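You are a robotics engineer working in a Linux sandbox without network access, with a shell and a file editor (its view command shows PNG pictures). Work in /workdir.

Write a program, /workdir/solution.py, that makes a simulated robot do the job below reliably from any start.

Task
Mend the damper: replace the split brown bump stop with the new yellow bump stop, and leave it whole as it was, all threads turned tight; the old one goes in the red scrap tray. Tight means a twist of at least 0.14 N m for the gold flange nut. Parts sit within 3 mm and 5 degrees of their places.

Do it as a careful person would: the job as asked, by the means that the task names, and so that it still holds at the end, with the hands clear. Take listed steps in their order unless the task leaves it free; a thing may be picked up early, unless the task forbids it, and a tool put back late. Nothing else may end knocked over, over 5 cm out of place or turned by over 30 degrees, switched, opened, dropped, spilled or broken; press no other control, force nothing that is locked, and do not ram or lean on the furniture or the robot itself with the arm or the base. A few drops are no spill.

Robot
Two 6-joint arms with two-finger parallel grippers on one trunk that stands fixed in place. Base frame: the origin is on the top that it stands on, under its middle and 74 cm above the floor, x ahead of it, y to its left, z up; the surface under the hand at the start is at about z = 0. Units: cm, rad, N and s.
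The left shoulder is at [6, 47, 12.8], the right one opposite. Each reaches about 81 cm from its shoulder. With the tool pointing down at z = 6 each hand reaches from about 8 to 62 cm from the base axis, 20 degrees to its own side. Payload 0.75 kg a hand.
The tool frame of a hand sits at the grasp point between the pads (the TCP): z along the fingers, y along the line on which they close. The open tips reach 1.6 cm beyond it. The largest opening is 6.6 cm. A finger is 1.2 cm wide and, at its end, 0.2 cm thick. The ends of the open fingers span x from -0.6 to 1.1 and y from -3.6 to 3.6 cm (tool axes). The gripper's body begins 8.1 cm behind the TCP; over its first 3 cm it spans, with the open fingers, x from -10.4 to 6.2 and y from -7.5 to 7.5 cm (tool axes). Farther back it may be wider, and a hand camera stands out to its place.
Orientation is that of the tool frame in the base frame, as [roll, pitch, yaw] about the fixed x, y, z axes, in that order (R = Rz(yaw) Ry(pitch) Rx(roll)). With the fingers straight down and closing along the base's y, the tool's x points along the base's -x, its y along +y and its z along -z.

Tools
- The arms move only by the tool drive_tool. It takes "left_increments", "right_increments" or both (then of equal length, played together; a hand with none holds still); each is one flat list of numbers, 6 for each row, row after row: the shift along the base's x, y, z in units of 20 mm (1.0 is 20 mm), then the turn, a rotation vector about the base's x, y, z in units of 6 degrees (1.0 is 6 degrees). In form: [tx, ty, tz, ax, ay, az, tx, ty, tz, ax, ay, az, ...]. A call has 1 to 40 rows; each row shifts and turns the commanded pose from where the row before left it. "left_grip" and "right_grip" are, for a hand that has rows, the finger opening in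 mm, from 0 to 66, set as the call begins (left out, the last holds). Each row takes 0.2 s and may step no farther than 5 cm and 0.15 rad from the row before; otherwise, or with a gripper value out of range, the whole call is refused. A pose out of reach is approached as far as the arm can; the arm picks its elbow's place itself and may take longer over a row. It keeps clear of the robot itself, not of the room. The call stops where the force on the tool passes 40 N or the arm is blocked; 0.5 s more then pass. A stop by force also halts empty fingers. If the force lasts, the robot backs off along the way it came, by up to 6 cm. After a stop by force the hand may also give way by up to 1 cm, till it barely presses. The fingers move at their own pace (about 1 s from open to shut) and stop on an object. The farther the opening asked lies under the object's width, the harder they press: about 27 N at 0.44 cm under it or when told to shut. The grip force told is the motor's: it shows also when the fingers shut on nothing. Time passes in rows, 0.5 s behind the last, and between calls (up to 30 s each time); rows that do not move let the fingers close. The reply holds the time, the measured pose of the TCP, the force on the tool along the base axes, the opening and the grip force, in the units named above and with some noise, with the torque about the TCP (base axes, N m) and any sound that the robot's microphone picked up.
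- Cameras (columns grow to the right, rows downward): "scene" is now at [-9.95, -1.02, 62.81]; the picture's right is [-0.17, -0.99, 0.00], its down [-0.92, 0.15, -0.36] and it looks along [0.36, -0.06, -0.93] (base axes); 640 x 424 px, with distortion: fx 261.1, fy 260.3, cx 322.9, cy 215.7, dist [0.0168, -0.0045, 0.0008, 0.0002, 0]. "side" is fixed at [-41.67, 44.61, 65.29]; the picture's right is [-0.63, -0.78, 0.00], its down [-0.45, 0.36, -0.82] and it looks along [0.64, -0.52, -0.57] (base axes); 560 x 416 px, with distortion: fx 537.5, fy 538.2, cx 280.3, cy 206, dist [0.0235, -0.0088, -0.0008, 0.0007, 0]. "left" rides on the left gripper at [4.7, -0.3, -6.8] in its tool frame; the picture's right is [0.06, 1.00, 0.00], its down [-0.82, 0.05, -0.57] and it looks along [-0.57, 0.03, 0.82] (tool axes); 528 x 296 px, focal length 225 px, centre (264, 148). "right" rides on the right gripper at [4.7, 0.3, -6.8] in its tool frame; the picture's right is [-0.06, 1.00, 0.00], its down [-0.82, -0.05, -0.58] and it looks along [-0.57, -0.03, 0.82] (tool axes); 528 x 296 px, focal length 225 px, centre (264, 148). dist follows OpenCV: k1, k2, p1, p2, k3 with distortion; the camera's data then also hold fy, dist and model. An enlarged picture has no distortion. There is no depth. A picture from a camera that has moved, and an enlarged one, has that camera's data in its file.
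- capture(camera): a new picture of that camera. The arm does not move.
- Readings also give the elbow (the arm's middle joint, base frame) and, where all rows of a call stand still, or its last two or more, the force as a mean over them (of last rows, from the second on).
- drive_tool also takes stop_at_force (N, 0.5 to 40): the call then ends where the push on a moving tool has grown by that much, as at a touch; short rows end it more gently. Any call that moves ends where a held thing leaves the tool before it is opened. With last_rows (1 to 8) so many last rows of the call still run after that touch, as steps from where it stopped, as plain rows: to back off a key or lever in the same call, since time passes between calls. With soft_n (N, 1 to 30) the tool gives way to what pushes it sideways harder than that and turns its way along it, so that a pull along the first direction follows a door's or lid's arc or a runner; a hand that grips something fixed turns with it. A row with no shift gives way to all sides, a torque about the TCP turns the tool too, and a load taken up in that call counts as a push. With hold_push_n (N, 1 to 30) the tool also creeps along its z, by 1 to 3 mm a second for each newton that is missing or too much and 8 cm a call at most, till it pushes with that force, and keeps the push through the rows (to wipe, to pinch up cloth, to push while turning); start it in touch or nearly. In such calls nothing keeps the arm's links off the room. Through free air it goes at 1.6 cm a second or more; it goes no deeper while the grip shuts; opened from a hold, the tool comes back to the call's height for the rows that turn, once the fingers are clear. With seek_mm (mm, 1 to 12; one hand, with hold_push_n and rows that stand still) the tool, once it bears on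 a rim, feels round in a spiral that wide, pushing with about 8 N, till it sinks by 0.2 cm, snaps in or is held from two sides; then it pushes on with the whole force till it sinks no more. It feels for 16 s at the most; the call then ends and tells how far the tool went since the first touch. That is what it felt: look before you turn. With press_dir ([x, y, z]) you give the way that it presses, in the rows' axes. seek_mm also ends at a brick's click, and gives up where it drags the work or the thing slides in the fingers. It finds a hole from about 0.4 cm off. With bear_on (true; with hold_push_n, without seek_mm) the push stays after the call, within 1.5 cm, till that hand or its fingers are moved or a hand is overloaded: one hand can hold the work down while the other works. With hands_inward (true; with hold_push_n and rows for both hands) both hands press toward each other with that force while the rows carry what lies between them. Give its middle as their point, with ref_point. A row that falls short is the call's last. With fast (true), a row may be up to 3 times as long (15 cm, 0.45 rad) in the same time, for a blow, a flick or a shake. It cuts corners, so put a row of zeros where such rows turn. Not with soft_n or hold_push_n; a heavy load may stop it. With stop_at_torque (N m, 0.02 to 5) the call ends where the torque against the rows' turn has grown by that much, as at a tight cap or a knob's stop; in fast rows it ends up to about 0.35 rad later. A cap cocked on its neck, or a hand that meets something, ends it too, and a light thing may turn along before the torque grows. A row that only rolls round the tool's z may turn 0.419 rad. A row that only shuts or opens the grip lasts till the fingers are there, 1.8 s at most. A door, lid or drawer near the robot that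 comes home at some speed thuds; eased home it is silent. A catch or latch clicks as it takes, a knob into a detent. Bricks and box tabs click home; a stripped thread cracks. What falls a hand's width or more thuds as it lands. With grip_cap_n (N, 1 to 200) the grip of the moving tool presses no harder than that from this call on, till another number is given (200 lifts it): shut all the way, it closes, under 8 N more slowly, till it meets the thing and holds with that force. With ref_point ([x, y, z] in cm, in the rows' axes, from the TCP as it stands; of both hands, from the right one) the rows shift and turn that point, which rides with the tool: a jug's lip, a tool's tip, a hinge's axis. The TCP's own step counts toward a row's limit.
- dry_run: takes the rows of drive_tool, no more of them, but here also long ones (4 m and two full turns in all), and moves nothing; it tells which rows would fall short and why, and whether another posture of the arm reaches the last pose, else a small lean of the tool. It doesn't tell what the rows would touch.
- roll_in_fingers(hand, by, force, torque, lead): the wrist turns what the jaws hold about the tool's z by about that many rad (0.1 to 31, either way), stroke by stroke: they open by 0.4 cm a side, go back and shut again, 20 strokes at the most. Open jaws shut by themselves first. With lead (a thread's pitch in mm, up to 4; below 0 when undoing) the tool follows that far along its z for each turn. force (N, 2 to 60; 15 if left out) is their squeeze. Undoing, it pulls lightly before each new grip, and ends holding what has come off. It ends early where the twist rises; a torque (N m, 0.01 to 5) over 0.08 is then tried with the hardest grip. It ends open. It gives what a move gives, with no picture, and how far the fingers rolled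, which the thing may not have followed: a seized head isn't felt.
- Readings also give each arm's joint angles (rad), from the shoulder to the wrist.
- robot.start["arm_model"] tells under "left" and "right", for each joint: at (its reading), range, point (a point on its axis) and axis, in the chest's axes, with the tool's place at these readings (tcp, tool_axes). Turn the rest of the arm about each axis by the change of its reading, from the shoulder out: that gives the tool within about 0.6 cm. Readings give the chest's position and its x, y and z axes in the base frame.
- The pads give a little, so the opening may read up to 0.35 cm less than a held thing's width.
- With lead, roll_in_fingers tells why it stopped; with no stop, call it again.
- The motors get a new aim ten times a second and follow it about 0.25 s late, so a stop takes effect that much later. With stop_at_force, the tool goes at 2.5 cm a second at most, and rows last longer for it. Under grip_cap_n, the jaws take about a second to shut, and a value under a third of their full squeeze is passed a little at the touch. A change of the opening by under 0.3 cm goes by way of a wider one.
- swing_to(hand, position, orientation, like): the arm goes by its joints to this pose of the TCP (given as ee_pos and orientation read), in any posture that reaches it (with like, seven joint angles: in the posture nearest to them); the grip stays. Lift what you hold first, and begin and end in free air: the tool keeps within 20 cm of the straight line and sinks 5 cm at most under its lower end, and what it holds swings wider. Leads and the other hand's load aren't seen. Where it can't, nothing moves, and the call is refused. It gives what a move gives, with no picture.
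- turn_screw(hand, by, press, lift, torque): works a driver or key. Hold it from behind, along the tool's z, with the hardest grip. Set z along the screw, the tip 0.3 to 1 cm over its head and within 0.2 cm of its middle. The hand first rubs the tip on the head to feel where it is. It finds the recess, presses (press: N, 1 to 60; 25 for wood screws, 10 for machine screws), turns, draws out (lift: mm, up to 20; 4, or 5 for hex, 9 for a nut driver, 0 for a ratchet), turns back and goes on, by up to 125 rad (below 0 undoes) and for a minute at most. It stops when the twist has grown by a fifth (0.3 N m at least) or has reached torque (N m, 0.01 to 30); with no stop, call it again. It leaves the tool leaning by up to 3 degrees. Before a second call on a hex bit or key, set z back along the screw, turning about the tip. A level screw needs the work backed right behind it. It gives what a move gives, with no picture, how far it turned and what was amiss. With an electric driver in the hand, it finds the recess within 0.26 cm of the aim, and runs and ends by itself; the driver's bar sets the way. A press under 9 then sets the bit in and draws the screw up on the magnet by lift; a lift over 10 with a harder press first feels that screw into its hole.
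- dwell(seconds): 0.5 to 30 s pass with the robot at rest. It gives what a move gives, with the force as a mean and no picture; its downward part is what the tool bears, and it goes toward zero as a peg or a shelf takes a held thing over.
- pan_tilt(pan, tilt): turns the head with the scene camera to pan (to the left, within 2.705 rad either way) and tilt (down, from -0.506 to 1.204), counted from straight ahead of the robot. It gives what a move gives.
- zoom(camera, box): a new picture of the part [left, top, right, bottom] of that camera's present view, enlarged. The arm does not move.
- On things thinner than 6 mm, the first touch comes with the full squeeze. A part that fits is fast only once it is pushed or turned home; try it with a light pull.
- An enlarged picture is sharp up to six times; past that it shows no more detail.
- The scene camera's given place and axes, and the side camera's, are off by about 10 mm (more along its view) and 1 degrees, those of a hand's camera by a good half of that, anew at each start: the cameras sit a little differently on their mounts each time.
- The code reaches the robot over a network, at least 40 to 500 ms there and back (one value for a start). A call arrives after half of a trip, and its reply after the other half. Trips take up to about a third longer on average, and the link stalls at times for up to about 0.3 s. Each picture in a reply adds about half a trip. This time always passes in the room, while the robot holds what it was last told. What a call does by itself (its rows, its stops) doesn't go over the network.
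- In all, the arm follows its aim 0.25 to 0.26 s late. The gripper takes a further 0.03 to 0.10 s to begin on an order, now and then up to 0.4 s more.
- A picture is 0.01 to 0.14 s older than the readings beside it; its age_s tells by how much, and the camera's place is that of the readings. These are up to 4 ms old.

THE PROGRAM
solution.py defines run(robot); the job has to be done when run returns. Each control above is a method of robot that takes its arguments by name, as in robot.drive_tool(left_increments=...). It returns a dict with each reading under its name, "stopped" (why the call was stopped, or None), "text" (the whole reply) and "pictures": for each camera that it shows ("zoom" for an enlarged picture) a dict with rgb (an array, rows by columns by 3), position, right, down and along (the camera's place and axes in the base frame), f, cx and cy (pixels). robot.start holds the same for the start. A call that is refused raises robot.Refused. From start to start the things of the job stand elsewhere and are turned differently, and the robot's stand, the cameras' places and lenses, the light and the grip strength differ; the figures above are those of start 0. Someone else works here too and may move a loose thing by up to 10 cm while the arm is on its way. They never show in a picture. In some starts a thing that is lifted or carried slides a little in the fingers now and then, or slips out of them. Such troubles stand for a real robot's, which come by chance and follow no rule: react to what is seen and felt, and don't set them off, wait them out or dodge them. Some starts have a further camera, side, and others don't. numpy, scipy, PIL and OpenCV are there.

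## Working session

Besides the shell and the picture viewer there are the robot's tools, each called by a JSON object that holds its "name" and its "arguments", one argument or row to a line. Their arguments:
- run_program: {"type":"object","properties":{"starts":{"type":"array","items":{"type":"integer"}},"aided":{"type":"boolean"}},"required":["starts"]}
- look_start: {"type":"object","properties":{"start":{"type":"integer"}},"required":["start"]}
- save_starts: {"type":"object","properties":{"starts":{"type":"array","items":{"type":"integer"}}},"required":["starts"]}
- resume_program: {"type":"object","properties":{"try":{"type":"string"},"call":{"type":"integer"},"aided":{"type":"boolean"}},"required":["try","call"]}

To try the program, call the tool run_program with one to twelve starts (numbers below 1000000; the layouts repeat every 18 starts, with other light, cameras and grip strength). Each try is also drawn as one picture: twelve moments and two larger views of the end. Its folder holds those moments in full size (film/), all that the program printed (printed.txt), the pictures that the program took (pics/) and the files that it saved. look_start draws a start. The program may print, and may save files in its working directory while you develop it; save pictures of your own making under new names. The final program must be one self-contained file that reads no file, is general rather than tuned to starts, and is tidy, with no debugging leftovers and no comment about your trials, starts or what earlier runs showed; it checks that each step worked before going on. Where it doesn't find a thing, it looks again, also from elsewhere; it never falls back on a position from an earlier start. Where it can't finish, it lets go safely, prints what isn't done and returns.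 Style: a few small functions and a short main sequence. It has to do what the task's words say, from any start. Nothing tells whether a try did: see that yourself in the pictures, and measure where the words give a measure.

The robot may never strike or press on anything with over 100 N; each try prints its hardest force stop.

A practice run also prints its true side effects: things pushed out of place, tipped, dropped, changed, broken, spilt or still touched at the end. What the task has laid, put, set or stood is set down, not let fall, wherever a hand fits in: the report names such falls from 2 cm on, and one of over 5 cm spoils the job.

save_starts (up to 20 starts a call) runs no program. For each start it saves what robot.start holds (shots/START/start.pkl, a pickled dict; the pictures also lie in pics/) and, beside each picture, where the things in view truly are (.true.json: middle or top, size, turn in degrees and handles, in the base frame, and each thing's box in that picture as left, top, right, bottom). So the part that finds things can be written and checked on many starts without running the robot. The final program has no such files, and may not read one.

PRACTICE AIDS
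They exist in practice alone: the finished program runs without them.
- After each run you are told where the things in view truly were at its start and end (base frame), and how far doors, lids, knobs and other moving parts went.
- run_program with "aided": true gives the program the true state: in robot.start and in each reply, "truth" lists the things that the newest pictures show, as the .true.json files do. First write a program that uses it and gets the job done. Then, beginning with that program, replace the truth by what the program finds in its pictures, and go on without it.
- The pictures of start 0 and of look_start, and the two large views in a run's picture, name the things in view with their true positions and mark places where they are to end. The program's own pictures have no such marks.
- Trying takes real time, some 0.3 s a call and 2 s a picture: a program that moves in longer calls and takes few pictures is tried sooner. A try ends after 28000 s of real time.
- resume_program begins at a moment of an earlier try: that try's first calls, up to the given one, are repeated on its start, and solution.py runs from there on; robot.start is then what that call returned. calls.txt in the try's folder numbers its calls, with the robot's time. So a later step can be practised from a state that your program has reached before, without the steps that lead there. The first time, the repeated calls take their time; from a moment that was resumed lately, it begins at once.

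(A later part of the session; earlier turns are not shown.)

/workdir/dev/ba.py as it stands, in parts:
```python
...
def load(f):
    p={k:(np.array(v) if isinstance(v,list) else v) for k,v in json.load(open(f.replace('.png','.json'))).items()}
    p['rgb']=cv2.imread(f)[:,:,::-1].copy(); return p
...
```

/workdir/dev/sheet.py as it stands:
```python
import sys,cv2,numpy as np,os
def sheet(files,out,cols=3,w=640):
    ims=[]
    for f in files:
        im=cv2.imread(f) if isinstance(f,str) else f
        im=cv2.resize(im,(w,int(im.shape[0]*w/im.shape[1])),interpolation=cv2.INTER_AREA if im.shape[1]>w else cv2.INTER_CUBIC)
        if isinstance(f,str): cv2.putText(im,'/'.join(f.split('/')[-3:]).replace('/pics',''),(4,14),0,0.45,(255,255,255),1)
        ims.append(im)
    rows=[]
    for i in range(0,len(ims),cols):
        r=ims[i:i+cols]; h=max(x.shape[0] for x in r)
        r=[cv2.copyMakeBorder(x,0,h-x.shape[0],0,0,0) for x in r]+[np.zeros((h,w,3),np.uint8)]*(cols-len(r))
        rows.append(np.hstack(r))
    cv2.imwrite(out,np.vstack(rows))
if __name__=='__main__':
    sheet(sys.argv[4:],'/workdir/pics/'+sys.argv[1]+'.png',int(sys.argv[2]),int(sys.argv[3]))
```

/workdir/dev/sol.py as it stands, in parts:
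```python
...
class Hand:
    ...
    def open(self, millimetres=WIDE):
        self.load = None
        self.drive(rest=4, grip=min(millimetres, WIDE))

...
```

```bash
cd /workdir && for s in 4 7; do echo "== $s"; sed -n '/> refit yellow/,$p' runs/020_start$s/trace.txt | cut -c1-250; done; echo == 11;  sed -n '/> fasten/,$p' runs/020_start11/trace.txt | cut -c1-250
```

```text
== 4
[163 315s] > refit yellow stop
[163 315s] > pick right yellow stop
[163 315s] > fetch right yellow stop
[163 315s] > find right yellow stop
[163 315s] > search      
[165 315s]    fit48 stop_ 0.91 [-0.15  0.18  0.35 -0.28  0.05  0.  ]
[166 318s]    choose_grasp right yellow stop  [  0.17 -13.77   4.56  -1.41  -0.36 -45.  ]
[170 325s]    fit49 stop_ 0.94 [ 0.62 -0.36  0.08 -0.06 -0.05  0.  ]
[170 325s]    choose_grasp right yellow stop  [  0.79 -14.13   4.64  -1.45  -0.43 -44.99]
[172 327s]    fit50 stop_ 0.05 [-1.31  0.16  0.35 -0.01 -0.2   0.01]
[172 327s] TROUBLE in fetch right yellow stop the yellow stop is not where it should be
[172 327s] TROUBLE in pick right yellow stop the yellow stop is not where it should be
[172 327s] TROUBLE in refit yellow stop the yellow stop is not where it should be
[172 327s] > draw_back left
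[174 331s] > draw_back right
[179 341s]    fit51 stop_ 0.85 [ 0.45 -0.4  -8.29 -0.14 -0.15  0.  ]
[180 341s]    fit52 <lamb 0.92 [-0.09 -0.16 -0.26 -0.04  0.02  0.04]
[180 341s]    fit53 stop_ 0.84 [ 0.47 -0.02  0.49 -0.03 -0.01  0.  ]
[180 341s]    inspect right yellow stop -3.28 0.0
[180 341s]    recover yellow stop ['yellow stop'] {'yellow': ([-6.7, -12.9, 2.2], -95.0, 79), 'mount': ([23.2, -32.2, 1.2], -88.0, 0), 'nut': ([13.6, -26.2, 0.6], -89.0, 0), 'brown': ([19.9, 13.4, 3.2], -90.0, 0)}
[180 341s] > refit yellow stop
[180 341s] > pick right yellow stop
[180 341s] > take_off right yellow stop
[180 341s]    choose_grasp right yellow stop  [ 18.27 -10.98   1.06  -1.48   0.16  -1.25]
[183 346s]    fit54 <lamb 0.71 [ 0.01  0.02 -0.07 -0.02  0.12  0.06]
[185 351s]    fit55 <lamb 0.75 [ 0.18  0.24  0.19  0.02 -0.21 -0.18]
[187 354s]    fit56 <lamb 0.65 [ 0.02  0.06  0.08 -0.01  0.48 -0.  ]
[188 356s] STOP stopped in row 3 (right hand): the force on the tool passed its limit at 61 N (the readings are from after the [22.32, 29.66, 26.93] [18.39, -10.52, 3.46]
[188 356s] TROUBLE in take_off right yellow stop the right hand was stopped in row 3 (right hand): the force on the tool passed its limit at 61 N (the readings are from after the stop); the commanded pose is now the measured one
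[188 356s] TROUBLE in pick right yellow stop the right hand was stopped in row 3 (right hand): the force on the tool passed its limit at 61 N (the readings are from after the stop); the commanded pose is now the measured one
[188 356s] TROUBLE in refit yellow stop the right hand was stopped in row 3 (right hand): the force on the tool passed its limit at 61 N (the readings are from after the stop); the commanded pose is now the measured one
[188 356s] > draw_back left
[190 359s] > draw_back right
[195 369s]    fit57 stop_ 0.43 [-0.22 -0.46 -2.28 -0.24 -0.07  0.  ]
[195 369s]    fit58 stop_ 0.44 [-1.75 -1.02  0.8  -0.07  0.21 -0.  ]
[195 369s]    fit59 stop_ 0.38 [-1.71  0.78 -1.06  0.04  0.18 -0.01]
[195 369s]    fit60 stop_ 0.44 [-1.38 -1.09 -2.68 -0.04 -0.2   0.01]
[195 369s]    fit61 stop_ 0.38 [-0.97 -0.49 -1.19 -0.08  0.11 -0.  ]
[195 369s]    fit62 stop_ 0.34 [-1.   -0.48 -2.48 -0.03  0.11 -0.  ]
[195 369s]    fit63 stop_ 0.18 [-1.   -0.04 -1.7  -0.07  0.11 -0.  ]
[195 369s]    recover yellow stop [] {'yellow': ([-6.7, -12.9, 2.2], -95.0, 79), 'mount': ([23.2, -32.2, 1.2], -88.0, 0), 'nut': ([13.6, -26.2, 0.6], -89.0, 0), 'brown': ([19.9, 13.4, 3.2], -90.0, 0)}
[195 369s] > refit yellow stop
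[195 369s] > pick right yellow stop
[195 369s] > fetch right yellow stop
[195 369s] > find right yellow stop
[195 369s] > search      
[197 369s]    fit64 stop_ 0.43 [ 0.16  0.07 -2.15 -0.05  0.07  0.  ]
[198 369s]    fit65 stop_ 0.41 [-0.43 -2.16  1.01 -0.71 -0.72  0.  ]
[199 369s]    fit66 stop_ 0.49 [ 2.15 -2.98 -5.42  0.33 -0.18 -0.  ]
[200 369s]    fit67 stop_ 0.17 [  5.88  -4.07 -12.36  -0.09  -0.02   0.  ]
[203 378s]    fit68 stop_ 0.42 [ 0.16  0.09 -2.01 -0.02  0.06  0.  ]
[204 378s]    fit69 stop_ 0.44 [-0.14 -2.16  0.96 -0.49 -0.7   0.  ]
[205 378s]    fit70 stop_ 0.13 [  6.47  -4.62 -13.84  -0.07  -0.02  -0.  ]
[206 378s]    fit71 stop_ 0.16 [ 2.88 -2.06 -9.93  0.02 -0.08 -0.  ]
[209 385s]    fit72 stop_ 0.81 [-1.02 -0.78 -7.08 -0.36 -0.06  0.  ]
[210 389s]    choose_grasp right yellow stop  [ 17.82 -10.85   4.56  -1.4    0.21   0.  ]
[213 392s]    fit73 stop_ 0.85 [ 1.15 -0.07 -5.6   0.   -0.35  0.01]
[213 392s]    choose_grasp right yellow stop  [ 18.94 -10.92  -1.04  -1.4   -0.15   0.01]
[216 397s]    fit74 stop_ 0.57 [ 0.12  0.27  1.1   0.27 -0.84  0.02]
[216 397s] TROUBLE in fetch right yellow stop the yellow stop is not where it should be
[216 397s] TROUBLE in pick right yellow stop the yellow stop is not where it should be
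[216 397s] TROUBLE in refit yellow stop the yellow stop is not where it should be
== 7
[154 293s] > refit yellow stop
[154 293s] > pick right yellow stop
[154 293s] > fetch right yellow stop
[154 293s] > find right yellow stop
[154 293s] > search      
[156 293s]    fit46 stop_ 0.91 [ 0.74 -0.22 -2.76  0.16 -0.75  0.  ]
[157 296s]    choose_grasp right yellow stop  [  9.19  -8.77   4.74   2.47  -1.5  -59.96]
[160 302s]    fit47 stop_ 0.99 [-0.81 -0.25  0.1   0.19  0.14  0.01]
[160 302s]    choose_grasp right yellow stop  [  8.39  -9.04   4.84   1.8   -2.06 -14.96]
[162 305s]    fit48 stop_ 0.06 [0.03 1.18 0.83 0.04 0.01 0.  ]
[162 305s] TROUBLE in fetch right yellow stop the yellow stop is not where it should be
[162 305s] TROUBLE in pick right yellow stop the yellow stop is not where it should be
[162 305s] TROUBLE in refit yellow stop the yellow stop is not where it should be
[162 305s] > draw_back left
[164 309s] > draw_back right
[169 318s]    fit49 stop_ 0.93 [ 1.4   0.34 -8.47 -0.09 -0.31 -0.01]
[169 318s]    fit50 stop_ 0.49 [-1.32 -0.66  0.33 -0.17  0.07 -0.01]
[169 318s]    fit51 stop_ 0.42 [-1.25  1.25 -0.97  0.04  0.14  0.  ]
[169 318s]    fit52 stop_ 0.47 [-1.13  1.26 -2.58  0.2   0.15  0.01]
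[169 318s]    fit53 stop_ 0.43 [-0.47  0.8  -1.68 -0.   -0.07 -0.  ]
[169 318s]    fit54 stop_ 0.37 [-0.37  0.86 -3.33 -0.02 -0.   -0.  ]
[169 318s]    fit55 stop_ 0.32 [-0.46  0.58 -3.35  0.07 -0.08  0.  ]
[169 318s]    recover yellow stop [] {'yellow': ([9.7, -0.7, 2.2], 51.0, 79), 'mount': ([5.7, -21.1, 1.2], -90.0, 0), 'nut': ([16.1, -21.1, 0.6], -90.0, 0), 'brown': ([19.2, 18.8, 3.2], -91.0, 0)}
[169 318s] > refit yellow stop
[169 318s] > pick right yellow stop
[169 318s] > fetch right yellow stop
[169 318s] > find right yellow stop
[169 318s] > search      
[171 318s]    fit56 stop_ 0.43 [-0.24 -0.96  1.77 -0.34 -1.04  0.  ]
[172 318s]    fit57 stop_ 0.34 [-1.69 -0.    1.32 -0.17 -0.34 -0.  ]
[173 318s]    fit58 stop_ 0.13 [  5.3   -1.55 -11.39   0.07  -0.05  -0.  ]
[174 318s]    fit59 stop_ 0.14 [  4.55  -3.22 -10.21   0.08  -0.01   0.  ]
[177 327s]    fit60 stop_ 0.45 [-0.3  -0.96  1.9  -0.32 -0.95  0.  ]
[178 327s]    fit61 stop_ 0.28 [-1.75  0.01  1.41 -0.2  -0.4  -0.  ]
[179 327s]    fit62 stop_ 0.14 [  4.86  -1.24 -10.33   0.05  -0.04  -0.  ]
[180 327s]    fit63 stop_ 0.13 [  5.03  -3.55 -11.34   0.04  -0.    -0.  ]
[187 341s]    fit64 stop_ 0.51 [-0.17 -1.07  0.55 -0.01 -0.53  0.  ]
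[188 341s]    fit65 stop_ 0.18 [  6.22   1.85 -13.61   0.01  -0.12   0.  ]
[189 341s]    fit66 stop_ 0.20 [-0.32 -1.75 -0.08 -0.01 -0.03 -0.  ]
[190 341s]    fit67 stop_ 0.20 [ 1.55  2.07 -7.7  -0.01 -0.01  0.  ]
[200 364s]    fit68 stop_ 0.47 [-0.02 -0.01 -0.57 -0.09 -0.27 -0.  ]
[201 364s]    fit69 stop_ 0.42 [ 1.55 -4.87 -4.78 -0.38 -0.12  0.  ]
[204 374s] TROUBLE in search       the yellow stop is nowhere to be seen
[204 374s] TROUBLE in find right yellow stop the yellow stop is nowhere to be seen
[204 374s] TROUBLE in fetch right yellow stop the yellow stop is nowhere to be seen
[204 374s] TROUBLE in pick right yellow stop the yellow stop is nowhere to be seen
[204 374s] TROUBLE in refit yellow stop the yellow stop is nowhere to be seen
[204 374s] > draw_back left
[206 377s] > draw_back right
[211 386s]    fit70 stop_ 0.84 [ 1.32  0.32 -8.21 -0.08 -0.28 -0.01]
[212 386s]    fit71 <lamb 0.92 [ 0.36  0.17 -0.26 -0.   -0.03 -0.35]
[212 386s]    fit72 stop_ 0.89 [ 0.49 -0.02  0.54 -0.01 -0.01 -0.  ]
[212 386s]    inspect right yellow stop -3.28 0.0
[212 386s]    recover yellow stop ['yellow stop'] {'yellow': ([9.7, -0.7, 2.2], 51.0, 79), 'mount': ([5.7, -21.1, 1.2], -90.0, 0), 'nut': ([16.1, -21.1, 0.6], -90.0, 0), 'brown': ([19.2, 18.8, 3.2], -91.0, 0)}
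[212 386s] > refit yellow stop
[212 386s] > pick right yellow stop
[212 386s] > take_off right yellow stop
[212 386s]    choose_grasp right yellow stop  [18.72 -4.14  1.23  1.27 -2.41 -0.7 ]
[215 391s]    fit73 <lamb 0.77 [-0.05 -0.02 -0.09  0.01  0.13  0.03]
[217 395s]    fit74 <lamb 0.76 [-0.58 -0.26  0.18 -0.04 -0.21  0.67]
[222 402s] STOP stopped in row 1 (right hand): the force on the tool passed its limit at 47 N (the readings are from after the [22.01, 30.09, 26.3] [18.42, -4.38, 4.08]
[222 402s] TROUBLE in take_off right yellow stop the right hand was stopped in row 1 (right hand): the force on the tool passed its limit at 47 N (the readings are from after the stop); the commanded pose is now the measured one
[222 402s] TROUBLE in pick right yellow stop the right hand was stopped in row 1 (right hand): the force on the tool passed its limit at 47 N (the readings are from after the stop); the commanded pose is now the measured one
[222 402s] TROUBLE in refit yellow stop the right hand was stopped in row 1 (right hand): the force on the tool passed its limit at 47 N (the readings are from after the stop); the commanded pose is now the measured one
== 11
[251 423s] > fasten nut
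[251 423s] > refit nut
[251 423s] > pick right nut
[251 423s] > fetch right nut
[252 426s]    choose_grasp right nut  [ 13.29 -13.13   2.41   1.32   3.1  -59.79]
[256 431s]    fit77 nut_s 1.00 [-0.28  0.09  0.07 -0.01  0.15  1.1 ]
[256 431s]    choose_grasp right nut  [ 13.02 -13.04   2.48   1.2    3.23 -58.69]
[259 434s]    fit78 nut_s 0.00 [ 0.23 -0.73  0.89 -0.01  0.   -0.12]
[259 434s] TROUBLE in fetch right nut the nut is not where it should be
[259 434s] TROUBLE in pick right nut the nut is not where it should be
[259 434s] TROUBLE in refit nut the nut is not where it should be
[259 434s] TROUBLE in fasten nut the nut is not where it should be
[259 434s] > draw_back left
[261 438s] > draw_back right
[266 448s]    fit79 nut_s 0.63 [-0.7   0.06  1.08  0.52 -0.53 10.54]
[267 448s]    fit80 <lamb 0.96 [-0.26  0.17 -0.01  0.48 -0.1   1.81]
[267 448s]    fit81 nut_s 0.57 [-0.52  0.02  0.22  0.8  -0.83 19.51]
[267 448s] TROUBLE in inspect right nut the nut is not where it should be
[267 448s] TROUBLE in recover nut the nut is not where it should be
[267 448s] > draw_back left
[269 452s] > draw_back right
[274 458s]    fit82 nut_s 0.65 [ -0.46  -0.03   1.17  -1.22   1.26 -30.17]
[275 458s]    fit83 <lamb 0.95 [ 0.01 -0.02  0.   -0.03  0.19  0.05]
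[275 458s]    fit84 nut_s 0.47 [-0.19  0.07 -1.21  0.03 -0.05  0.6 ]
[275 458s] TROUBLE in inspect right nut the nut is not where it should be
[275 458s] TROUBLE in recover nut the nut is not where it should be
```

```bash
cd /workdir && python3 dev/sheet.py s1 3 520 runs/020_start4/fit_048.jpg runs/020_start4/fit_049.jpg runs/020_start4/fit_050.jpg runs/020_start4/fit_064.jpg runs/020_start4/fit_051.jpg runs/020_start4/fit_072.jpg runs/020_start7/fit_047.jpg runs/020_start7/fit_048.jpg runs/020_start7/fit_056.jpg runs/020_start11/fit_077.jpg runs/020_start11/fit_078.jpg runs/020_start11/fit_079.jpg; sed -n 160,176p runs/020_start4/calls.txt | cut -c1-260; ls runs/020_start4/pics | tail -30 | tr '\n' ' '
```

```text
160 308.9 s drive_tool
161 309.5 s zoom
162 311.6 s drive_tool
163 314.7 s drive_tool
164 315.1 s zoom
165 315.9 s zoom
166 318.3 s drive_tool
167 322.4 s drive_tool
168 323.7 s drive_tool
169 324.9 s drive_tool
170 325.3 s zoom
171 327.2 s drive_tool
172 327.7 s zoom
173 330.2 s drive_tool
174 331.4 s drive_tool
175 333.5 s drive_tool
176 336.4 s drive_tool
232_zoom.json 232_zoom.png 233_zoom.json 233_zoom.png 234_zoom.json 234_zoom.png 235_zoom.json 235_zoom.png 236_zoom.json 236_zoom.png 237_zoom.json 237_zoom.png 240_zoom.json 240_zoom.png 241_zoom.json 241_zoom.png 242_zoom.json 242_zoom.png 243_zoom.json 243_zoom.png 244_zoom.json 244_zoom.png 246_zoom.json 246_zoom.png 247_zoom.json 247_zoom.png 251_zoom.json 251_zoom.png 254_zoom.json 254_zoom.png 
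```

View /workdir/pics/s1.png

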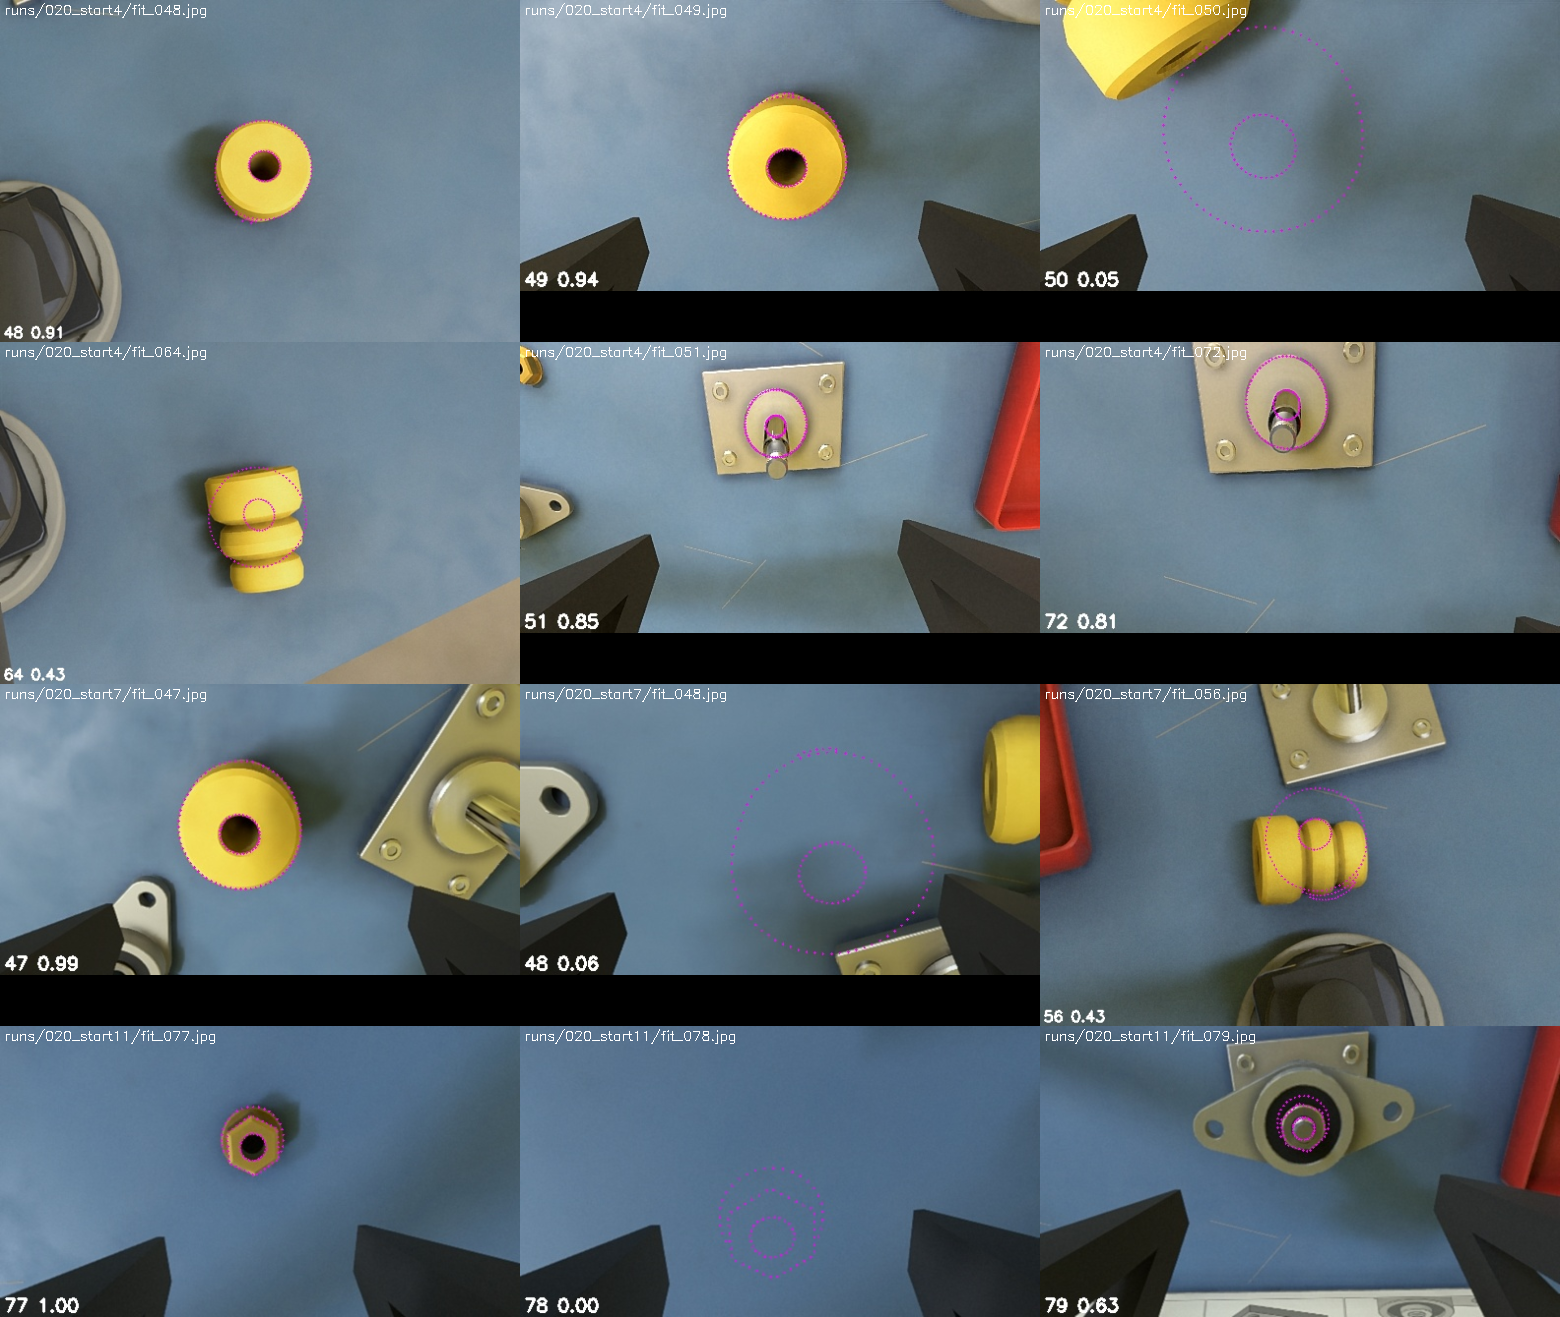

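View /workdir/runs/020_start4/film.png

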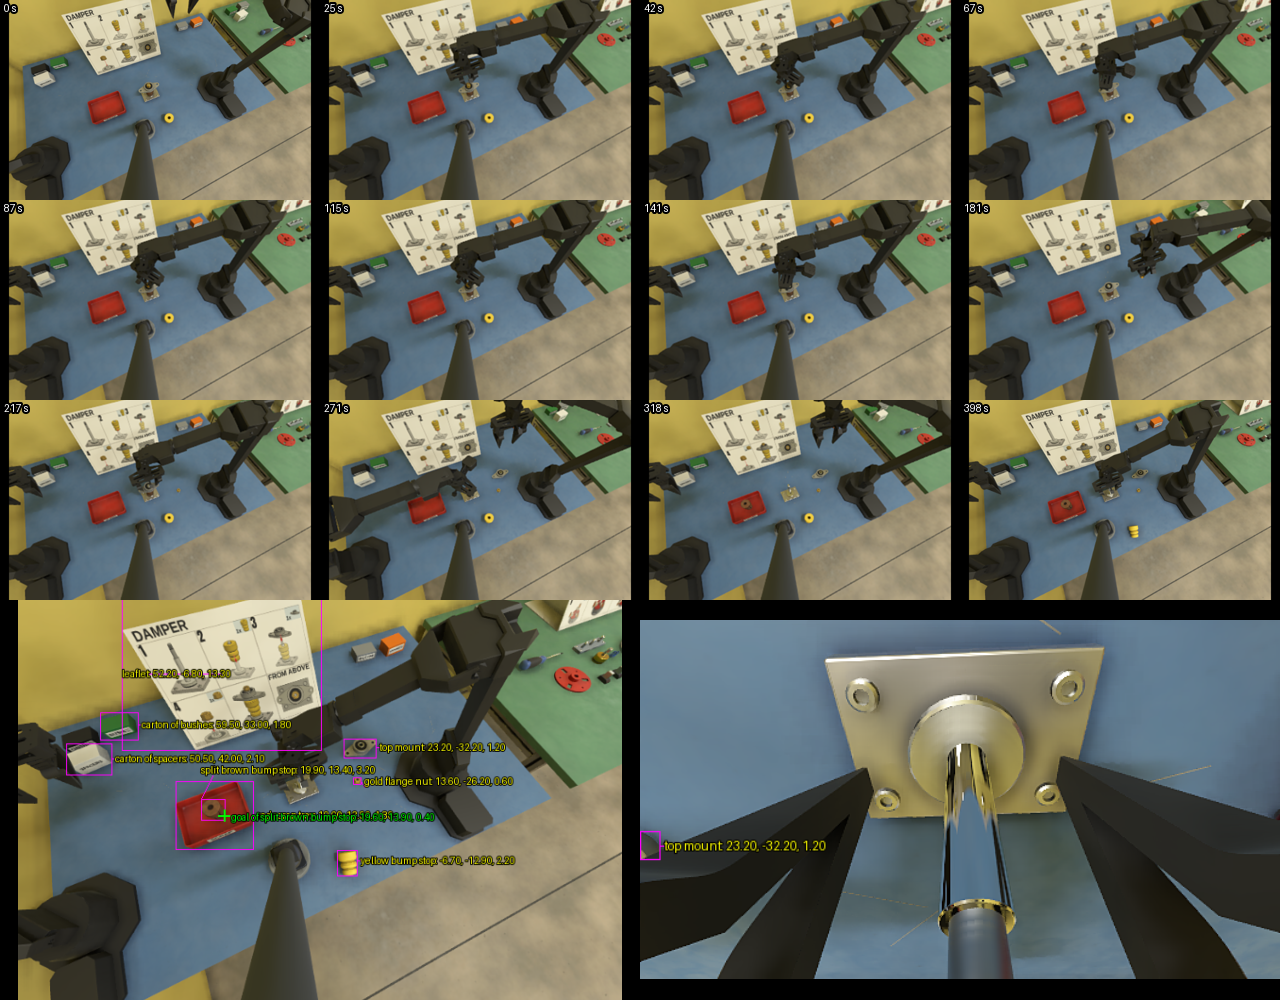

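```bash
cd /workdir && ls shots/2/pics shots/9/pics shots/10/pics | tr '\n' ' '; ls runs/020_start2/film; python3 - <<'E'
import pickle
for s in (0,2,9,10,1,4,6):
    d=pickle.load(open(f'shots/{s}/start.pkl','rb'))
    print(s,d['left_ee_pos'],d['left_elbow'],d['left_joint angles'],d['right_ee_pos'],d['right_elbow'],d['head pan, tilt'] if 'head pan, tilt' in d else '')
E
cat dev/kin.py
```

```text
shots/10/pics: 000_left.json 000_left.png 000_left.true.json 000_right.json 000_right.png 000_right.true.json 000_scene.json 000_scene.png 000_scene.true.json 000_side.json 000_side.png 000_side.true.json  shots/2/pics: 000_left.json 000_left.png 000_left.true.json 000_right.json 000_right.png 000_right.true.json 000_scene.json 000_scene.png 000_scene.true.json 000_side.json 000_side.png 000_side.true.json  shots/9/pics: 000_left.json 000_left.png 000_left.true.json 000_right.json 000_right.png 000_right.true.json 000_scene.json 000_scene.png 000_scene.true.json 000_side.json 000_side.png 000_side.true.json 00_0s.png
01_23s.png
02_52s.png
03_75s.png
04_99s.png
05_128s.png
06_170s.png
07_217s.png
08_269s.png
09_338s.png
10_443s.png
11_529s.png
0 [25.91, 12.69, 29.89] [11.6, 37.31, 41.29] [1.045, 0.178, 0.0, 1.101, 0.0, 1.874, 1.04] [26.77, -10.81, 30.76] [13.0, -34.9, 40.01] [-0.168, 1.201]
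2 [33.75, 10.16, 26.66] [16.8, 32.7, 37.6] [0.925, 0.428, 0.0, 0.838, 0.0, 1.894, 0.92] [31.42, -16.11, 26.84] [12.78, -38.7, 41.4] [-0.206, 1.08]
9 [28.33, 5.5, 26.69] [15.1, 30.1, 36.6] [1.077, 0.482, 0.0, 0.749, 0.002, 1.929, 1.073] [33.29, -25.13, 26.87] [10.3, -43.61, 42.89] [0.026, 1.155]
10 [28.21, 5.84, 26.69] [14.9, 30.51, 37.01] [1.077, 0.463, 0.0, 0.782, 0.0, 1.915, 1.072] [33.38, -25.1, 26.84] [10.41, -43.5, 42.88] [0.239, 1.201]
1 [30.04, 47.06, 31.04] [1.29, 47.0, 42.99] [-0.002, -0.349, 0.0, 1.649, 0.0, 1.852, -0.005] [31.6, -27.37, 31.48] [8.91, -44.8, 43.21] [0.157, 1.196]
4 [30.07, 47.01, 32.55] [1.79, 46.99, 43.1] [0.002, -0.333, 0.0, 1.585, -0.002, 1.901, -0.003] [29.41, -29.82, 34.22] [7.0, -46.21, 43.4] [-0.422, 1.201]
6 [28.23, 5.88, 26.73] [14.9, 30.62, 36.99] [1.075, 0.459, 0.0, 0.784, 0.0, 1.913, 1.068] [31.45, -27.56, 31.55] [8.71, -44.89, 43.19] [-0.143, 1.007]
import numpy as np
from scipy.spatial.transform import Rotation as Rot
def fk(m,q,chest=(0,0,12.8)):
    R=np.eye(3); t=np.zeros(3); axes=[]; pts=[]
    for a,p,q0,qi in zip(m['axis'],m['point'],m['at'],q):
        a=np.array(a); p=np.array(p)
        if not a.any(): continue
        a=R@a/np.linalg.norm(a); p=R@p+t; axes.append(a); pts.append(p)
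        Q=Rot.from_rotvec(a*(qi-q0)).as_matrix()
        R=Q@R; t=Q@(t-p)+p
    tcp=R@np.array(m['tcp'])+t
    J=np.array([np.r_[np.cross(a,tcp-p),a] for a,p in zip(axes,pts)]).T
    return tcp+chest, Rot.from_matrix(R@np.array(m['tool_axes']).T), J
IDX=[0,1,3,4,5,6]
def ik(m,p,R,q):
    q=np.array(q,float)
    for _ in range(20):
        a,b,J=fk(m,q); q[IDX]+=np.linalg.solve(J,np.r_[p-a,(R*b.inv()).as_rotvec()])
    return q
```

View /workdir/runs/020_start10/film.png

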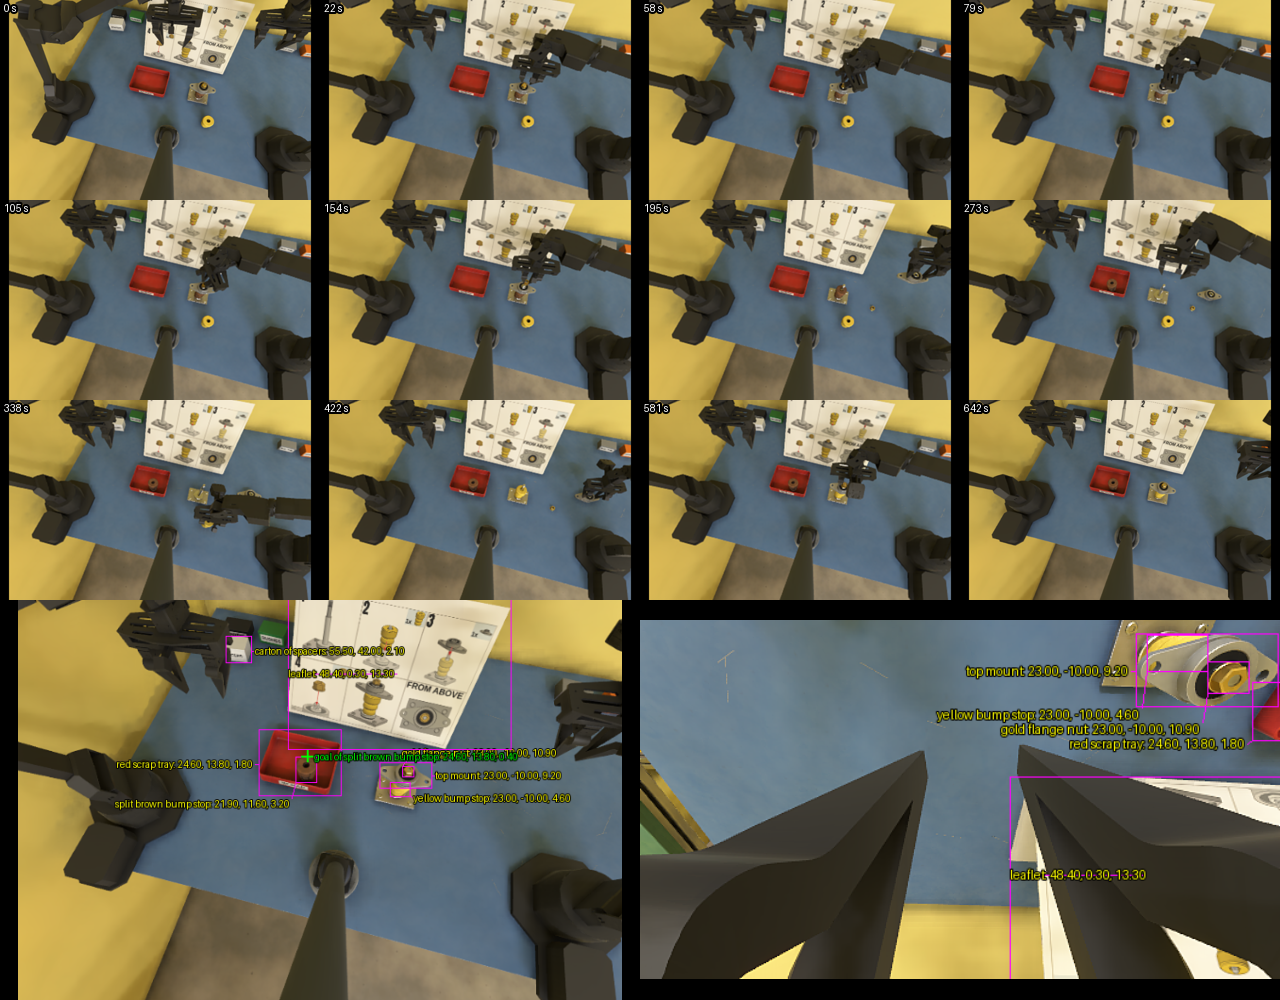

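```bash
cd /workdir && for s in 1 10; do echo "== $s"; grep -B24 -A3 "TROUBLE in refit.*seat" runs/020_start$s/trace.txt | cut -c1-200; done; echo == 9; grep -B10 -A16 "STOP.*held thing" runs/020_start9/trace.txt | cut -c1-260
```

```text
== 1
[203 299s] > put_on right yellow stop
[206 304s]    fit64 stop_ 0.93 [-0.09  0.05 -0.01  0.16 -0.15  0.01]
[206 304s]    check_load  [-0.09  0.05 -4.6   0.37 -0.33 -0.1 ]
[207 304s]    fit65 <lamb 1.00 [ 0.42  0.   -0.06 -0.42  0.08 -0.57]
[211 308s]    fit66 <lamb 1.00 [-0.13 -0.02 -0.05  0.1   0.02  0.23]
[219 314s]    fit67 <lamb 1.00 [ 0.03 -0.01  0.03 -0.01  0.03 -0.  ]
[224 318s]    fit68 <lamb 1.00 [-0.02 -0.01 -0.01  0.03  0.03  0.07]
[225 321s]    press     2.26 z 14.56 [-0.3 -0.5  1.9] [ 0.01  0.19 10.02  0.32 -0.31  0.69]
[226 321s]    fit69 <lamb 1.00 [-0.15  0.04 -0.01 -0.   -0.    0.16]
[227 324s]    press     2.43 z 12.13 [-0.2  0.6  1.1] [-0.15 -0.02  7.61  0.32  0.21  0.71]
[228 324s]    fit70 <lamb 1.00 [-0.14 -0.04 -0.01 -0.    0.01  0.12]
[229 326s]    press     1.83 z 10.3 [-0.1  1.   2.5] [-0.09  0.05  5.78  0.05 -0.08  0.93]
[230 326s]    fit71 <lamb 1.00 [-0.1   0.02 -0.02 -0.   -0.01  0.03]
[231 329s]    press     1.83 z 8.47 [-0.9  1.   1.2] [-0.15 -0.    3.98  0.04  0.09  0.78]
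[232 329s]    fit72 <lamb 0.98 [-0.1   0.04  0.06 -0.    0.14  0.18]
[233 331s]    press     1.39 z 7.08 [-1.1  0.8  1. ] [-0.1  -0.04  2.52 -0.2   0.07  0.6 ]
[234 331s]    fit73 <lamb 1.00 [-0.13 -0.02 -0.01  0.2  -0.02  0.02]
[235 334s]    press     0.6 z 6.48 [-1.2 -2.   6.7] [ 0.01 -0.    1.93 -0.05 -0.13  0.82]
[236 334s]    fit74 <lamb 0.99 [-0.01  0.01 -0.02  0.06  0.05  0.08]
[237 337s]    press     0.0 z 6.48 [-0.8  0.   7.8] [ 0.01 -0.    1.95 -0.06 -0.07  0.63]
[238 337s]    fit75 <lamb 0.99 [-0.   -0.   -0.03 -0.01  0.03  0.07]
[242 342s]    fit76 <lamb 0.90 [ 0.5   0.02  0.05 -0.   -0.57 -0.56]
[242 342s]    fit77 stop_ 0.86 [ 0.01 -0.02  0.09  0.   -0.05 -0.  ]
[242 342s]    inspect right yellow stop 2.11 0.6
[242 342s] TROUBLE in refit yellow stop the yellow stop is not on its seat
[242 342s] > draw_back left
[244 345s] > draw_back right
[249 351s]    fit78 stop_ 0.90 [ 0.38 -0.03  0.29 -0.01 -0.44 -0.  ]
== 10
[230 338s]    close_on yellow stop  4.36 32.5 [ 0.04  0.05 -4.58 -0.    0.03 -0.09]
[230 338s] > put_on right yellow stop
[233 342s]    fit65 stop_ 0.76 [ 0.13  0.03  0.01  0.55 -0.34 -0.04]
[233 342s]    check_load  [ 0.16  0.09 -4.57  0.58 -0.24 -0.09]
[234 342s]    fit66 <lamb 0.92 [-0.53  0.29  0.02  0.03 -0.67  0.6 ]
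[237 345s]    fit67 <lamb 0.99 [ 0.23 -0.2  -0.09 -0.08  0.1  -0.28]
[240 347s]    fit68 <lamb 0.98 [ 0.    0.02 -0.   -0.07  0.08  0.03]
[241 350s]    press     2.21 z 14.59 [-0.1  0.8  0.4] [ 0.15 -0.03  9.86 -0.02 -0.02 -1.  ]
[242 350s]    fit69 <lamb 0.98 [ 0.16 -0.05  0.03 -0.03  0.02 -0.21]
[243 353s]    press     2.35 z 12.24 [0.9 0.8 1.4] [ 0.2  -0.03  7.49  0.12  0.08 -0.9 ]
[244 353s]    fit70 <lamb 1.00 [ 0.18 -0.05 -0.01 -0.01  0.02 -0.26]
[245 355s]    press     2.07 z 10.17 [0.8 0.6 1.8] [ 0.14 -0.03  5.42  0.38  0.17 -1.33]
[246 355s]    fit71 <lamb 1.00 [ 0.13 -0.1  -0.   -0.    0.01 -0.23]
[247 358s]    press     2.13 z 8.04 [0.4 1.2 2.7] [ 0.18 -0.02  3.29  0.08 -0.23 -0.98]
[248 358s]    fit72 <lamb 1.00 [ 0.18 -0.05  0.    0.06  0.04 -0.21]
[249 360s]    press     1.21 z 6.83 [1.4 1.9 2.5] [ 0.05  0.    2.07 -0.32  0.07 -1.01]
[250 360s]    fit73 <lamb 1.00 [ 0.08  0.   -0.01 -0.02  0.07 -0.12]
[251 363s]    press     0.16 z 6.67 [1.  1.3 4.3] [-0.   -0.    1.92 -0.06 -0.06 -1.  ]
[252 363s]    fit74 <lamb 1.00 [ 0.02 -0.04 -0.01 -0.03  0.07 -0.01]
[253 366s]    press     0.0 z 6.67 [1.4 2.3 5.3] [-0.04  0.02  1.93  0.04 -0.13 -0.99]
[254 366s]    fit75 <lamb 0.99 [ 0.    0.    0.01  0.03  0.06 -0.02]
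[258 372s]    fit76 <lamb 0.86 [-0.64  0.34  0.14  0.18 -0.07  0.79]
[258 372s]    fit77 stop_ 0.83 [ 0.05 -0.05  0.04  0.   -0.03 -0.  ]
[258 372s]    inspect right yellow stop 2.18 -1.0
[258 372s] TROUBLE in refit yellow stop the yellow stop is not on its seat
[258 372s] > draw_back left
[260 374s] > draw_back right
[265 381s]    fit78 stop_ 0.89 [-0.33  0.07  0.23  0.02 -0.32 -0.01]
== 9
[215 327s] > refit mount
[215 327s] > pick right mount
[215 327s] > fetch right mount
[216 329s]    choose_grasp right mount  [ 14.41 -26.79   2.91   3.34   3.36  -0.05]
[219 333s]    fit65 mount 1.00 [-0.63  0.31  0.06  0.31  0.17  0.94]
[219 333s]    choose_grasp right mount  [ 13.79 -26.49   2.97   3.62   3.55   0.89]
[221 335s]    fit66 mount 1.00 [ 0.41 -0.41 -0.15 -0.34 -0.17 -0.88]
[223 337s]    fit67 mount 1.00 [ 0.43 -0.22 -0.05 -0.27 -0.52 -0.65]
[225 341s]    close_on mount  4.75 30.3 [-0.03 -0.04 -2.42  0.15 -0.05 -0.24]
[225 341s] > put_on right mount
[226 344s] STOP stopped in row 8 (right hand): the held thing left the tool; the commanded pose is now the measured one [21.95, 29.63, 26.39] [14.53, -27.22, 16.49]
[226 344s] TROUBLE in put_on right mount the mount slipped out of the fingers
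[226 344s] TROUBLE in refit mount the mount slipped out of the fingers
[226 344s] > draw_back left
[228 346s] > draw_back right
[233 355s]    fit68 mount 0.46 [-1.14  0.24  1.23  4.44 -3.08 57.15]
[233 355s]    fit69 mount 0.44 [ -1.26   0.31  -0.21  -4.27   3.1  -58.82]
[233 355s]    fit70 mount 0.46 [-1.37  0.39 -1.76  6.05 -4.17 79.62]
[233 355s]    recover mount ['yellow stop'] {'yellow': ([18.0, -10.0, 4.6], 56.0, 0), 'mount': ([16.0, -27.9, 1.2], -87.0, 0), 'nut': ([7.2, -22.5, 0.6], -84.0, 0), 'brown': ([16.5, 12.9, 3.2], -92.0, 0)}
[233 355s] > refit mount
[233 355s] > pick right mount
[233 355s] > fetch right mount
[233 355s] > find right mount
[233 355s] > search      
[235 355s]    fit71 mount 0.56 [ 3.63  1.11 -5.58  0.02  0.34 31.59]
[236 355s]    fit72 mount 0.43 [ 2.72 -2.6  -3.53 -0.26 -0.37 30.47]
[237 355s]    fit73 mount 1.00 [ 1.24 -3.09 -2.64 -0.15  0.94  2.45]
```

```bash
cd /workdir && for s in 0 1 2 3 5 6 8 9 10; do echo "== $s: $(grep -c grip_nut runs/020_start$s/trace.txt) grips; $(grep -E 'step|STOP.*(torque|twist)' runs/020_start$s/trace.txt | awk '/step/{printf "%s(%s) ", $5,$6} /STOP/{printf "| "}') idle: $(sed -n '/> tighten/,$p' runs/020_start$s/trace.txt | grep stroke | awk '{printf "%s ", $4}')"; done; sed -n '/> fasten/,$p' runs/020_start6/trace.txt | grep -v ' fit' | cut -c1-170 | head -90
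```

```text
== 0: 15 grips; | 0.035(1.62) 0.151(1.62) 0.18(1.62) 0.192(1.62) 0.19(1.62) 0.263(1.62)  idle: 0.04 0.001 0.004 0.073 0.021 0.025 -0.199 
== 1: 15 grips; | 0.059(1.61) 0.124(1.61) 0.164(1.61) 0.159(1.61) 0.185(1.61) 0.234(1.61)  idle: 0.021 -0.024 0.028 0.004 -0.015 0.0 -0.142 
== 2: 15 grips; | -0.04(1.63) 0.026(1.61) 0.112(1.61) 0.225(1.61)  idle: 0.002 0.045 0.032 0.013 0.001 0.017 -0.266 
== 3: 15 grips; | 0.09(1.6) 0.13(1.6) 0.163(1.6) 0.171(1.6) 0.179(1.6) 0.241(1.6)  idle: 0.001 0.01 0.01 0.081 0.018 0.07 -0.117 
== 5: 15 grips; | 0.106(1.58) 0.167(1.58) 0.217(1.58)  idle: 0.052 0.033 0.031 -0.002 0.037 0.0 -0.149 
== 6: 15 grips; | -0.01(1.62) 0.168(1.62) 0.209(1.62) 0.213(1.62)  idle: 0.049 0.001 0.012 0.057 0.024 0.027 -0.159 
== 8: 15 grips; | 0.092(1.62) 0.146(1.62) 0.133(1.62) 0.209(1.62) 0.227(1.62)  idle: -0.014 0.047 0.014 0.017 0.027 0.017 -0.133 
== 9: 15 grips; | -0.016(1.62) 0.124(1.62) 0.211(1.62) 0.177(1.62) 0.287(1.62)  idle: 0.03 0.066 0.028 0.049 -0.01 0.037 -0.176 
== 10: 15 grips; | 0.058(1.6) 0.168(1.6) 0.167(1.6) 0.233(1.6)  idle: 0.037 -0.007 -0.016 0.048 0.042 -0.019 -0.178 
[247 432s] > fasten nut
[247 432s] > refit nut
[247 432s] > pick right nut
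[247 432s] > fetch right nut
[248 435s]    choose_grasp right nut  [  9.32 -16.39   2.08   1.66  -0.64 -60.15]
[252 441s]    choose_grasp right nut  [  9.49 -16.38   2.16   1.81  -0.54 -60.88]
[259 451s]    close_on nut  1.59 31.8 [-0.02 -0.04 -1.79  0.2   0.13 60.  ]
[259 451s] > put_on right nut
[263 458s]    check_load  [-0.04  0.05 -1.71  0.38  0.22 60.53]
[279 480s]    press     0.67 z 13.22 [1.  1.2 6.9] [  0.2    0.05  11.49   1.34   0.3  -67.76]
[281 483s]    press     0.0 z 13.22 [0.5 0.6 7.2] [  0.24   0.03  11.53   1.16  -0.03 -67.76]
[282 483s] > start_nut 
[283 488s]    stroke  0.02 [-0.2 -2.   5.2] open 1.59
[284 490s]    press  0.01 z 13.07 [ 2.3  3.3 -3.9] [  0.28   0.01  11.37   0.12  -0.27 -38.56]
[285 494s] > tighten 
[292 504s]    inspect right nut 11.17 -67.5
[297 510s]    inspect right nut 11.13 -68.1
[298 513s]    grip_nut  11.13 -68 open 1.59 32.3 q7 -2.88 ([23.0, -10.0, 11.7], -98.0, 0)
[299 517s]    stroke  0.049 [1.3 1.5 1.5] open 1.59
[309 532s]    inspect right nut 11.0 -31.6
[316 540s]    inspect right nut 11.01 -32.8
[317 543s]    grip_nut  11.01 -33 open 1.59 32.2 q7 -2.454 ([23.0, -10.0, 11.6], -62.0, 0)
[318 547s]    stroke  0.001 [ 0.4 -3.8  2. ] open 1.62
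[329 563s]    inspect right nut 10.91 23.6
[330 566s]    grip_nut  10.91 24 open 1.62 31.4 q7 -2.314 ([23.0, -10.0, 11.5], 51.0, 0)
[331 570s]    stroke  0.012 [ 1.3  0.4 -2.6] open 1.62
[338 582s]    inspect right nut 10.79 81.6
[340 584s]    inspect right nut 10.79 81.2
[341 587s]    grip_nut  10.79 81 open 1.59 32.2 q7 -2.33 ([23.0, -10.0, 11.4], 111.0, 0)
[342 592s]    stroke  0.057 [-2.2 -5.4 -0.6] open 1.59
[351 605s]    inspect right nut 10.67 142.1
[352 608s]    grip_nut  10.67 142 open 1.62 32.0 q7 -2.344 ([23.0, -10.0, 11.2], 172.0, 0)
[353 614s]    stroke  0.024 [ 1.2 -1.3 -1.1] open 1.59
[364 630s]    inspect right nut 10.54 -157.4
[365 633s]    grip_nut  10.54 -157 open 2.0 32.3 q7 -2.339 ([23.0, -10.0, 11.1], -122.0, 0)
[366 638s]    stroke  0.027 [ 0.5 -1.2  0. ] open 1.62
[371 647s]    inspect right nut 10.4 -97.5
[372 650s]    grip_nut  10.4 -97 open 1.62 32.1 q7 -2.354 ([23.0, -10.0, 11.0], -67.0, 0)
[373 653s] STOP stopped in row 7 (right hand): the torque grew by the amount asked; the commanded pose is now the measured one [22.12, 29.8, 26.84] [22.96, -9.55, 12.41]
[373 653s]    stroke  -0.159 [-0.9 -2.   1.1] open 1.62
[374 654s]    step -0.632 -0.01 1.62
[375 656s]    step -0.606 0.168 1.62
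[376 658s]    step -0.571 0.209 1.62
[377 660s]    step -0.534 0.213 1.62
[377 660s] > draw_back right
```

```bash
cd /workdir && for s in 0 1 2 3 5 6 8 9 10 11; do echo "== $s $(grep 'inspect right mount' runs/020_start$s/trace.txt | awk '{printf "%s %s; ", $6,$7}') | $(grep 'inspect right yellow' runs/020_start$s/trace.txt | awk '{printf "%s; ", $7}')"; done; sed -n '/> put_on right mount/,/> fasten/p' runs/020_start10/trace.txt | cut -c1-170 | tail -32; python3 - <<'E'
import pickle,numpy as np,sys
sys.path.insert(0,'dev')
d=pickle.load(open('shots/0/start.pkl','rb'))
m=d['arm_model']['left']
for k in m: print(k,np.round(np.array(m[k],float),2).tolist())
E
```

```text
== 0 8.06 0.1;  | 2.0; 
== 1 7.85 0.2;  | 2.11; 2.12; 1.98; 
== 2 7.84 0.4;  | 1.92; 
== 3 7.91 0.2;  | 2.0; 
== 5 7.88 0.8;  | 2.03; 
== 6 8.04 -0.4;  | 2.08; 
== 8 8.02 1.1;  | 2.07; 
== 9 7.86 1.2;  | 1.86; 
== 10 7.82 -1.4;  | 2.18; 1.76; 
== 11 7.92 1.3;  | 1.93; 
[297 422s] > put_on right mount
[300 428s]    fit94 mount 0.80 [ 0.19 -0.06 -0.05 -0.44 -0.34  0.32]
[300 428s]    check_load  [ 0.16  0.04 -2.45 -0.54 -0.39  0.44]
[301 428s]    fit95 <lamb 0.86 [ 0.11 -0.11 -0.08  0.25 -0.38 -0.21]
[309 435s]    fit96 <lamb 1.00 [ 0.24 -0.13  0.01 -0.01  0.15 -0.27]
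[313 438s]    fit97 <lamb 0.99 [ 0.02  0.04  0.03  0.01  0.07 -0.03]
[314 441s]    press     1.26 z 13.69 [ 1.9  1.5 -0.2] [ 0.12  0.06 11.03  1.06 -0.31 -0.56]
[315 441s]    fit98 <lamb 1.00 [ 0.1  -0.04  0.01 -0.01  0.02 -0.09]
[316 444s]    press     1.74 z 11.95 [ 2.1  2.4 -0.1] [ 0.17  0.05  9.28  0.22 -0.    0.33]
[317 444s]    fit99 <lamb 1.00 [ 0.13 -0.04 -0.04 -0.04 -0.03 -0.1 ]
[318 446s]    press     1.02 z 10.93 [2.5 4.3 1.5] [ 0.11  0.06  8.29  0.49 -0.2   0.26]
[319 446s]    fit100 <lamb 0.97 [ 0.08 -0.03  0.01 -0.01 -0.08 -0.21]
[320 449s]    press     0.21 z 10.72 [2.6 5.7 0.5] [ 0.06  0.07  8.07  0.39 -0.02 -0.05]
[321 449s]    fit101 <lamb 0.97 [ 0.01 -0.01 -0.   -0.01 -0.07 -0.01]
[322 451s]    press     0.0 z 10.72 [3.  5.6 3.3] [ 0.06  0.07  8.07  0.29 -0.13 -0.21]
[323 451s]    fit102 <lamb 0.97 [-0.    0.   -0.01  0.   -0.04 -0.08]
[327 456s]    fit103 <lamb 0.94 [-0.18  0.12  0.07 -0.42  0.21 -0.54]
[327 456s]    fit104 mount 0.93 [-0.08 -0.02 -0.03  0.06  0.02 -1.27]
[327 456s]    inspect right mount 7.82 -1.4
[327 456s] > fasten nut
at [1.04, 0.18, 0.0, 1.1, -0.0, 1.88, 1.04]
range [[-3.05, 3.05], [-1.82, 1.22], [0.0, 0.0], [0.03, 3.11], [-3.05, 3.05], [-1.83, 2.2], [-3.05, 3.05]]
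point [[6.0, 47.0, -4.8], [6.0, 47.0, 0.0], [6.0, 47.0, 0.0], [11.62, 37.32, 28.47], [21.24, 20.75, 34.2], [26.04, 12.46, 37.07], [25.98, 12.58, 26.6]]
axis [[0.0, 0.0, -1.0], [0.86, 0.5, 0.0], [0.0, 0.0, 0.0], [0.86, 0.5, 0.0], [-0.48, 0.83, -0.29], [0.86, 0.5, 0.0], [0.01, -0.01, 1.0]]
slides [0.0, 0.0, 0.0, 0.0, 0.0, 0.0, 0.0]
tcp [25.92, 12.7, 17.1]
tool_axes [[-1.0, 0.0, 0.01], [0.0, 1.0, 0.01], [-0.01, 0.01, -1.0]]
```

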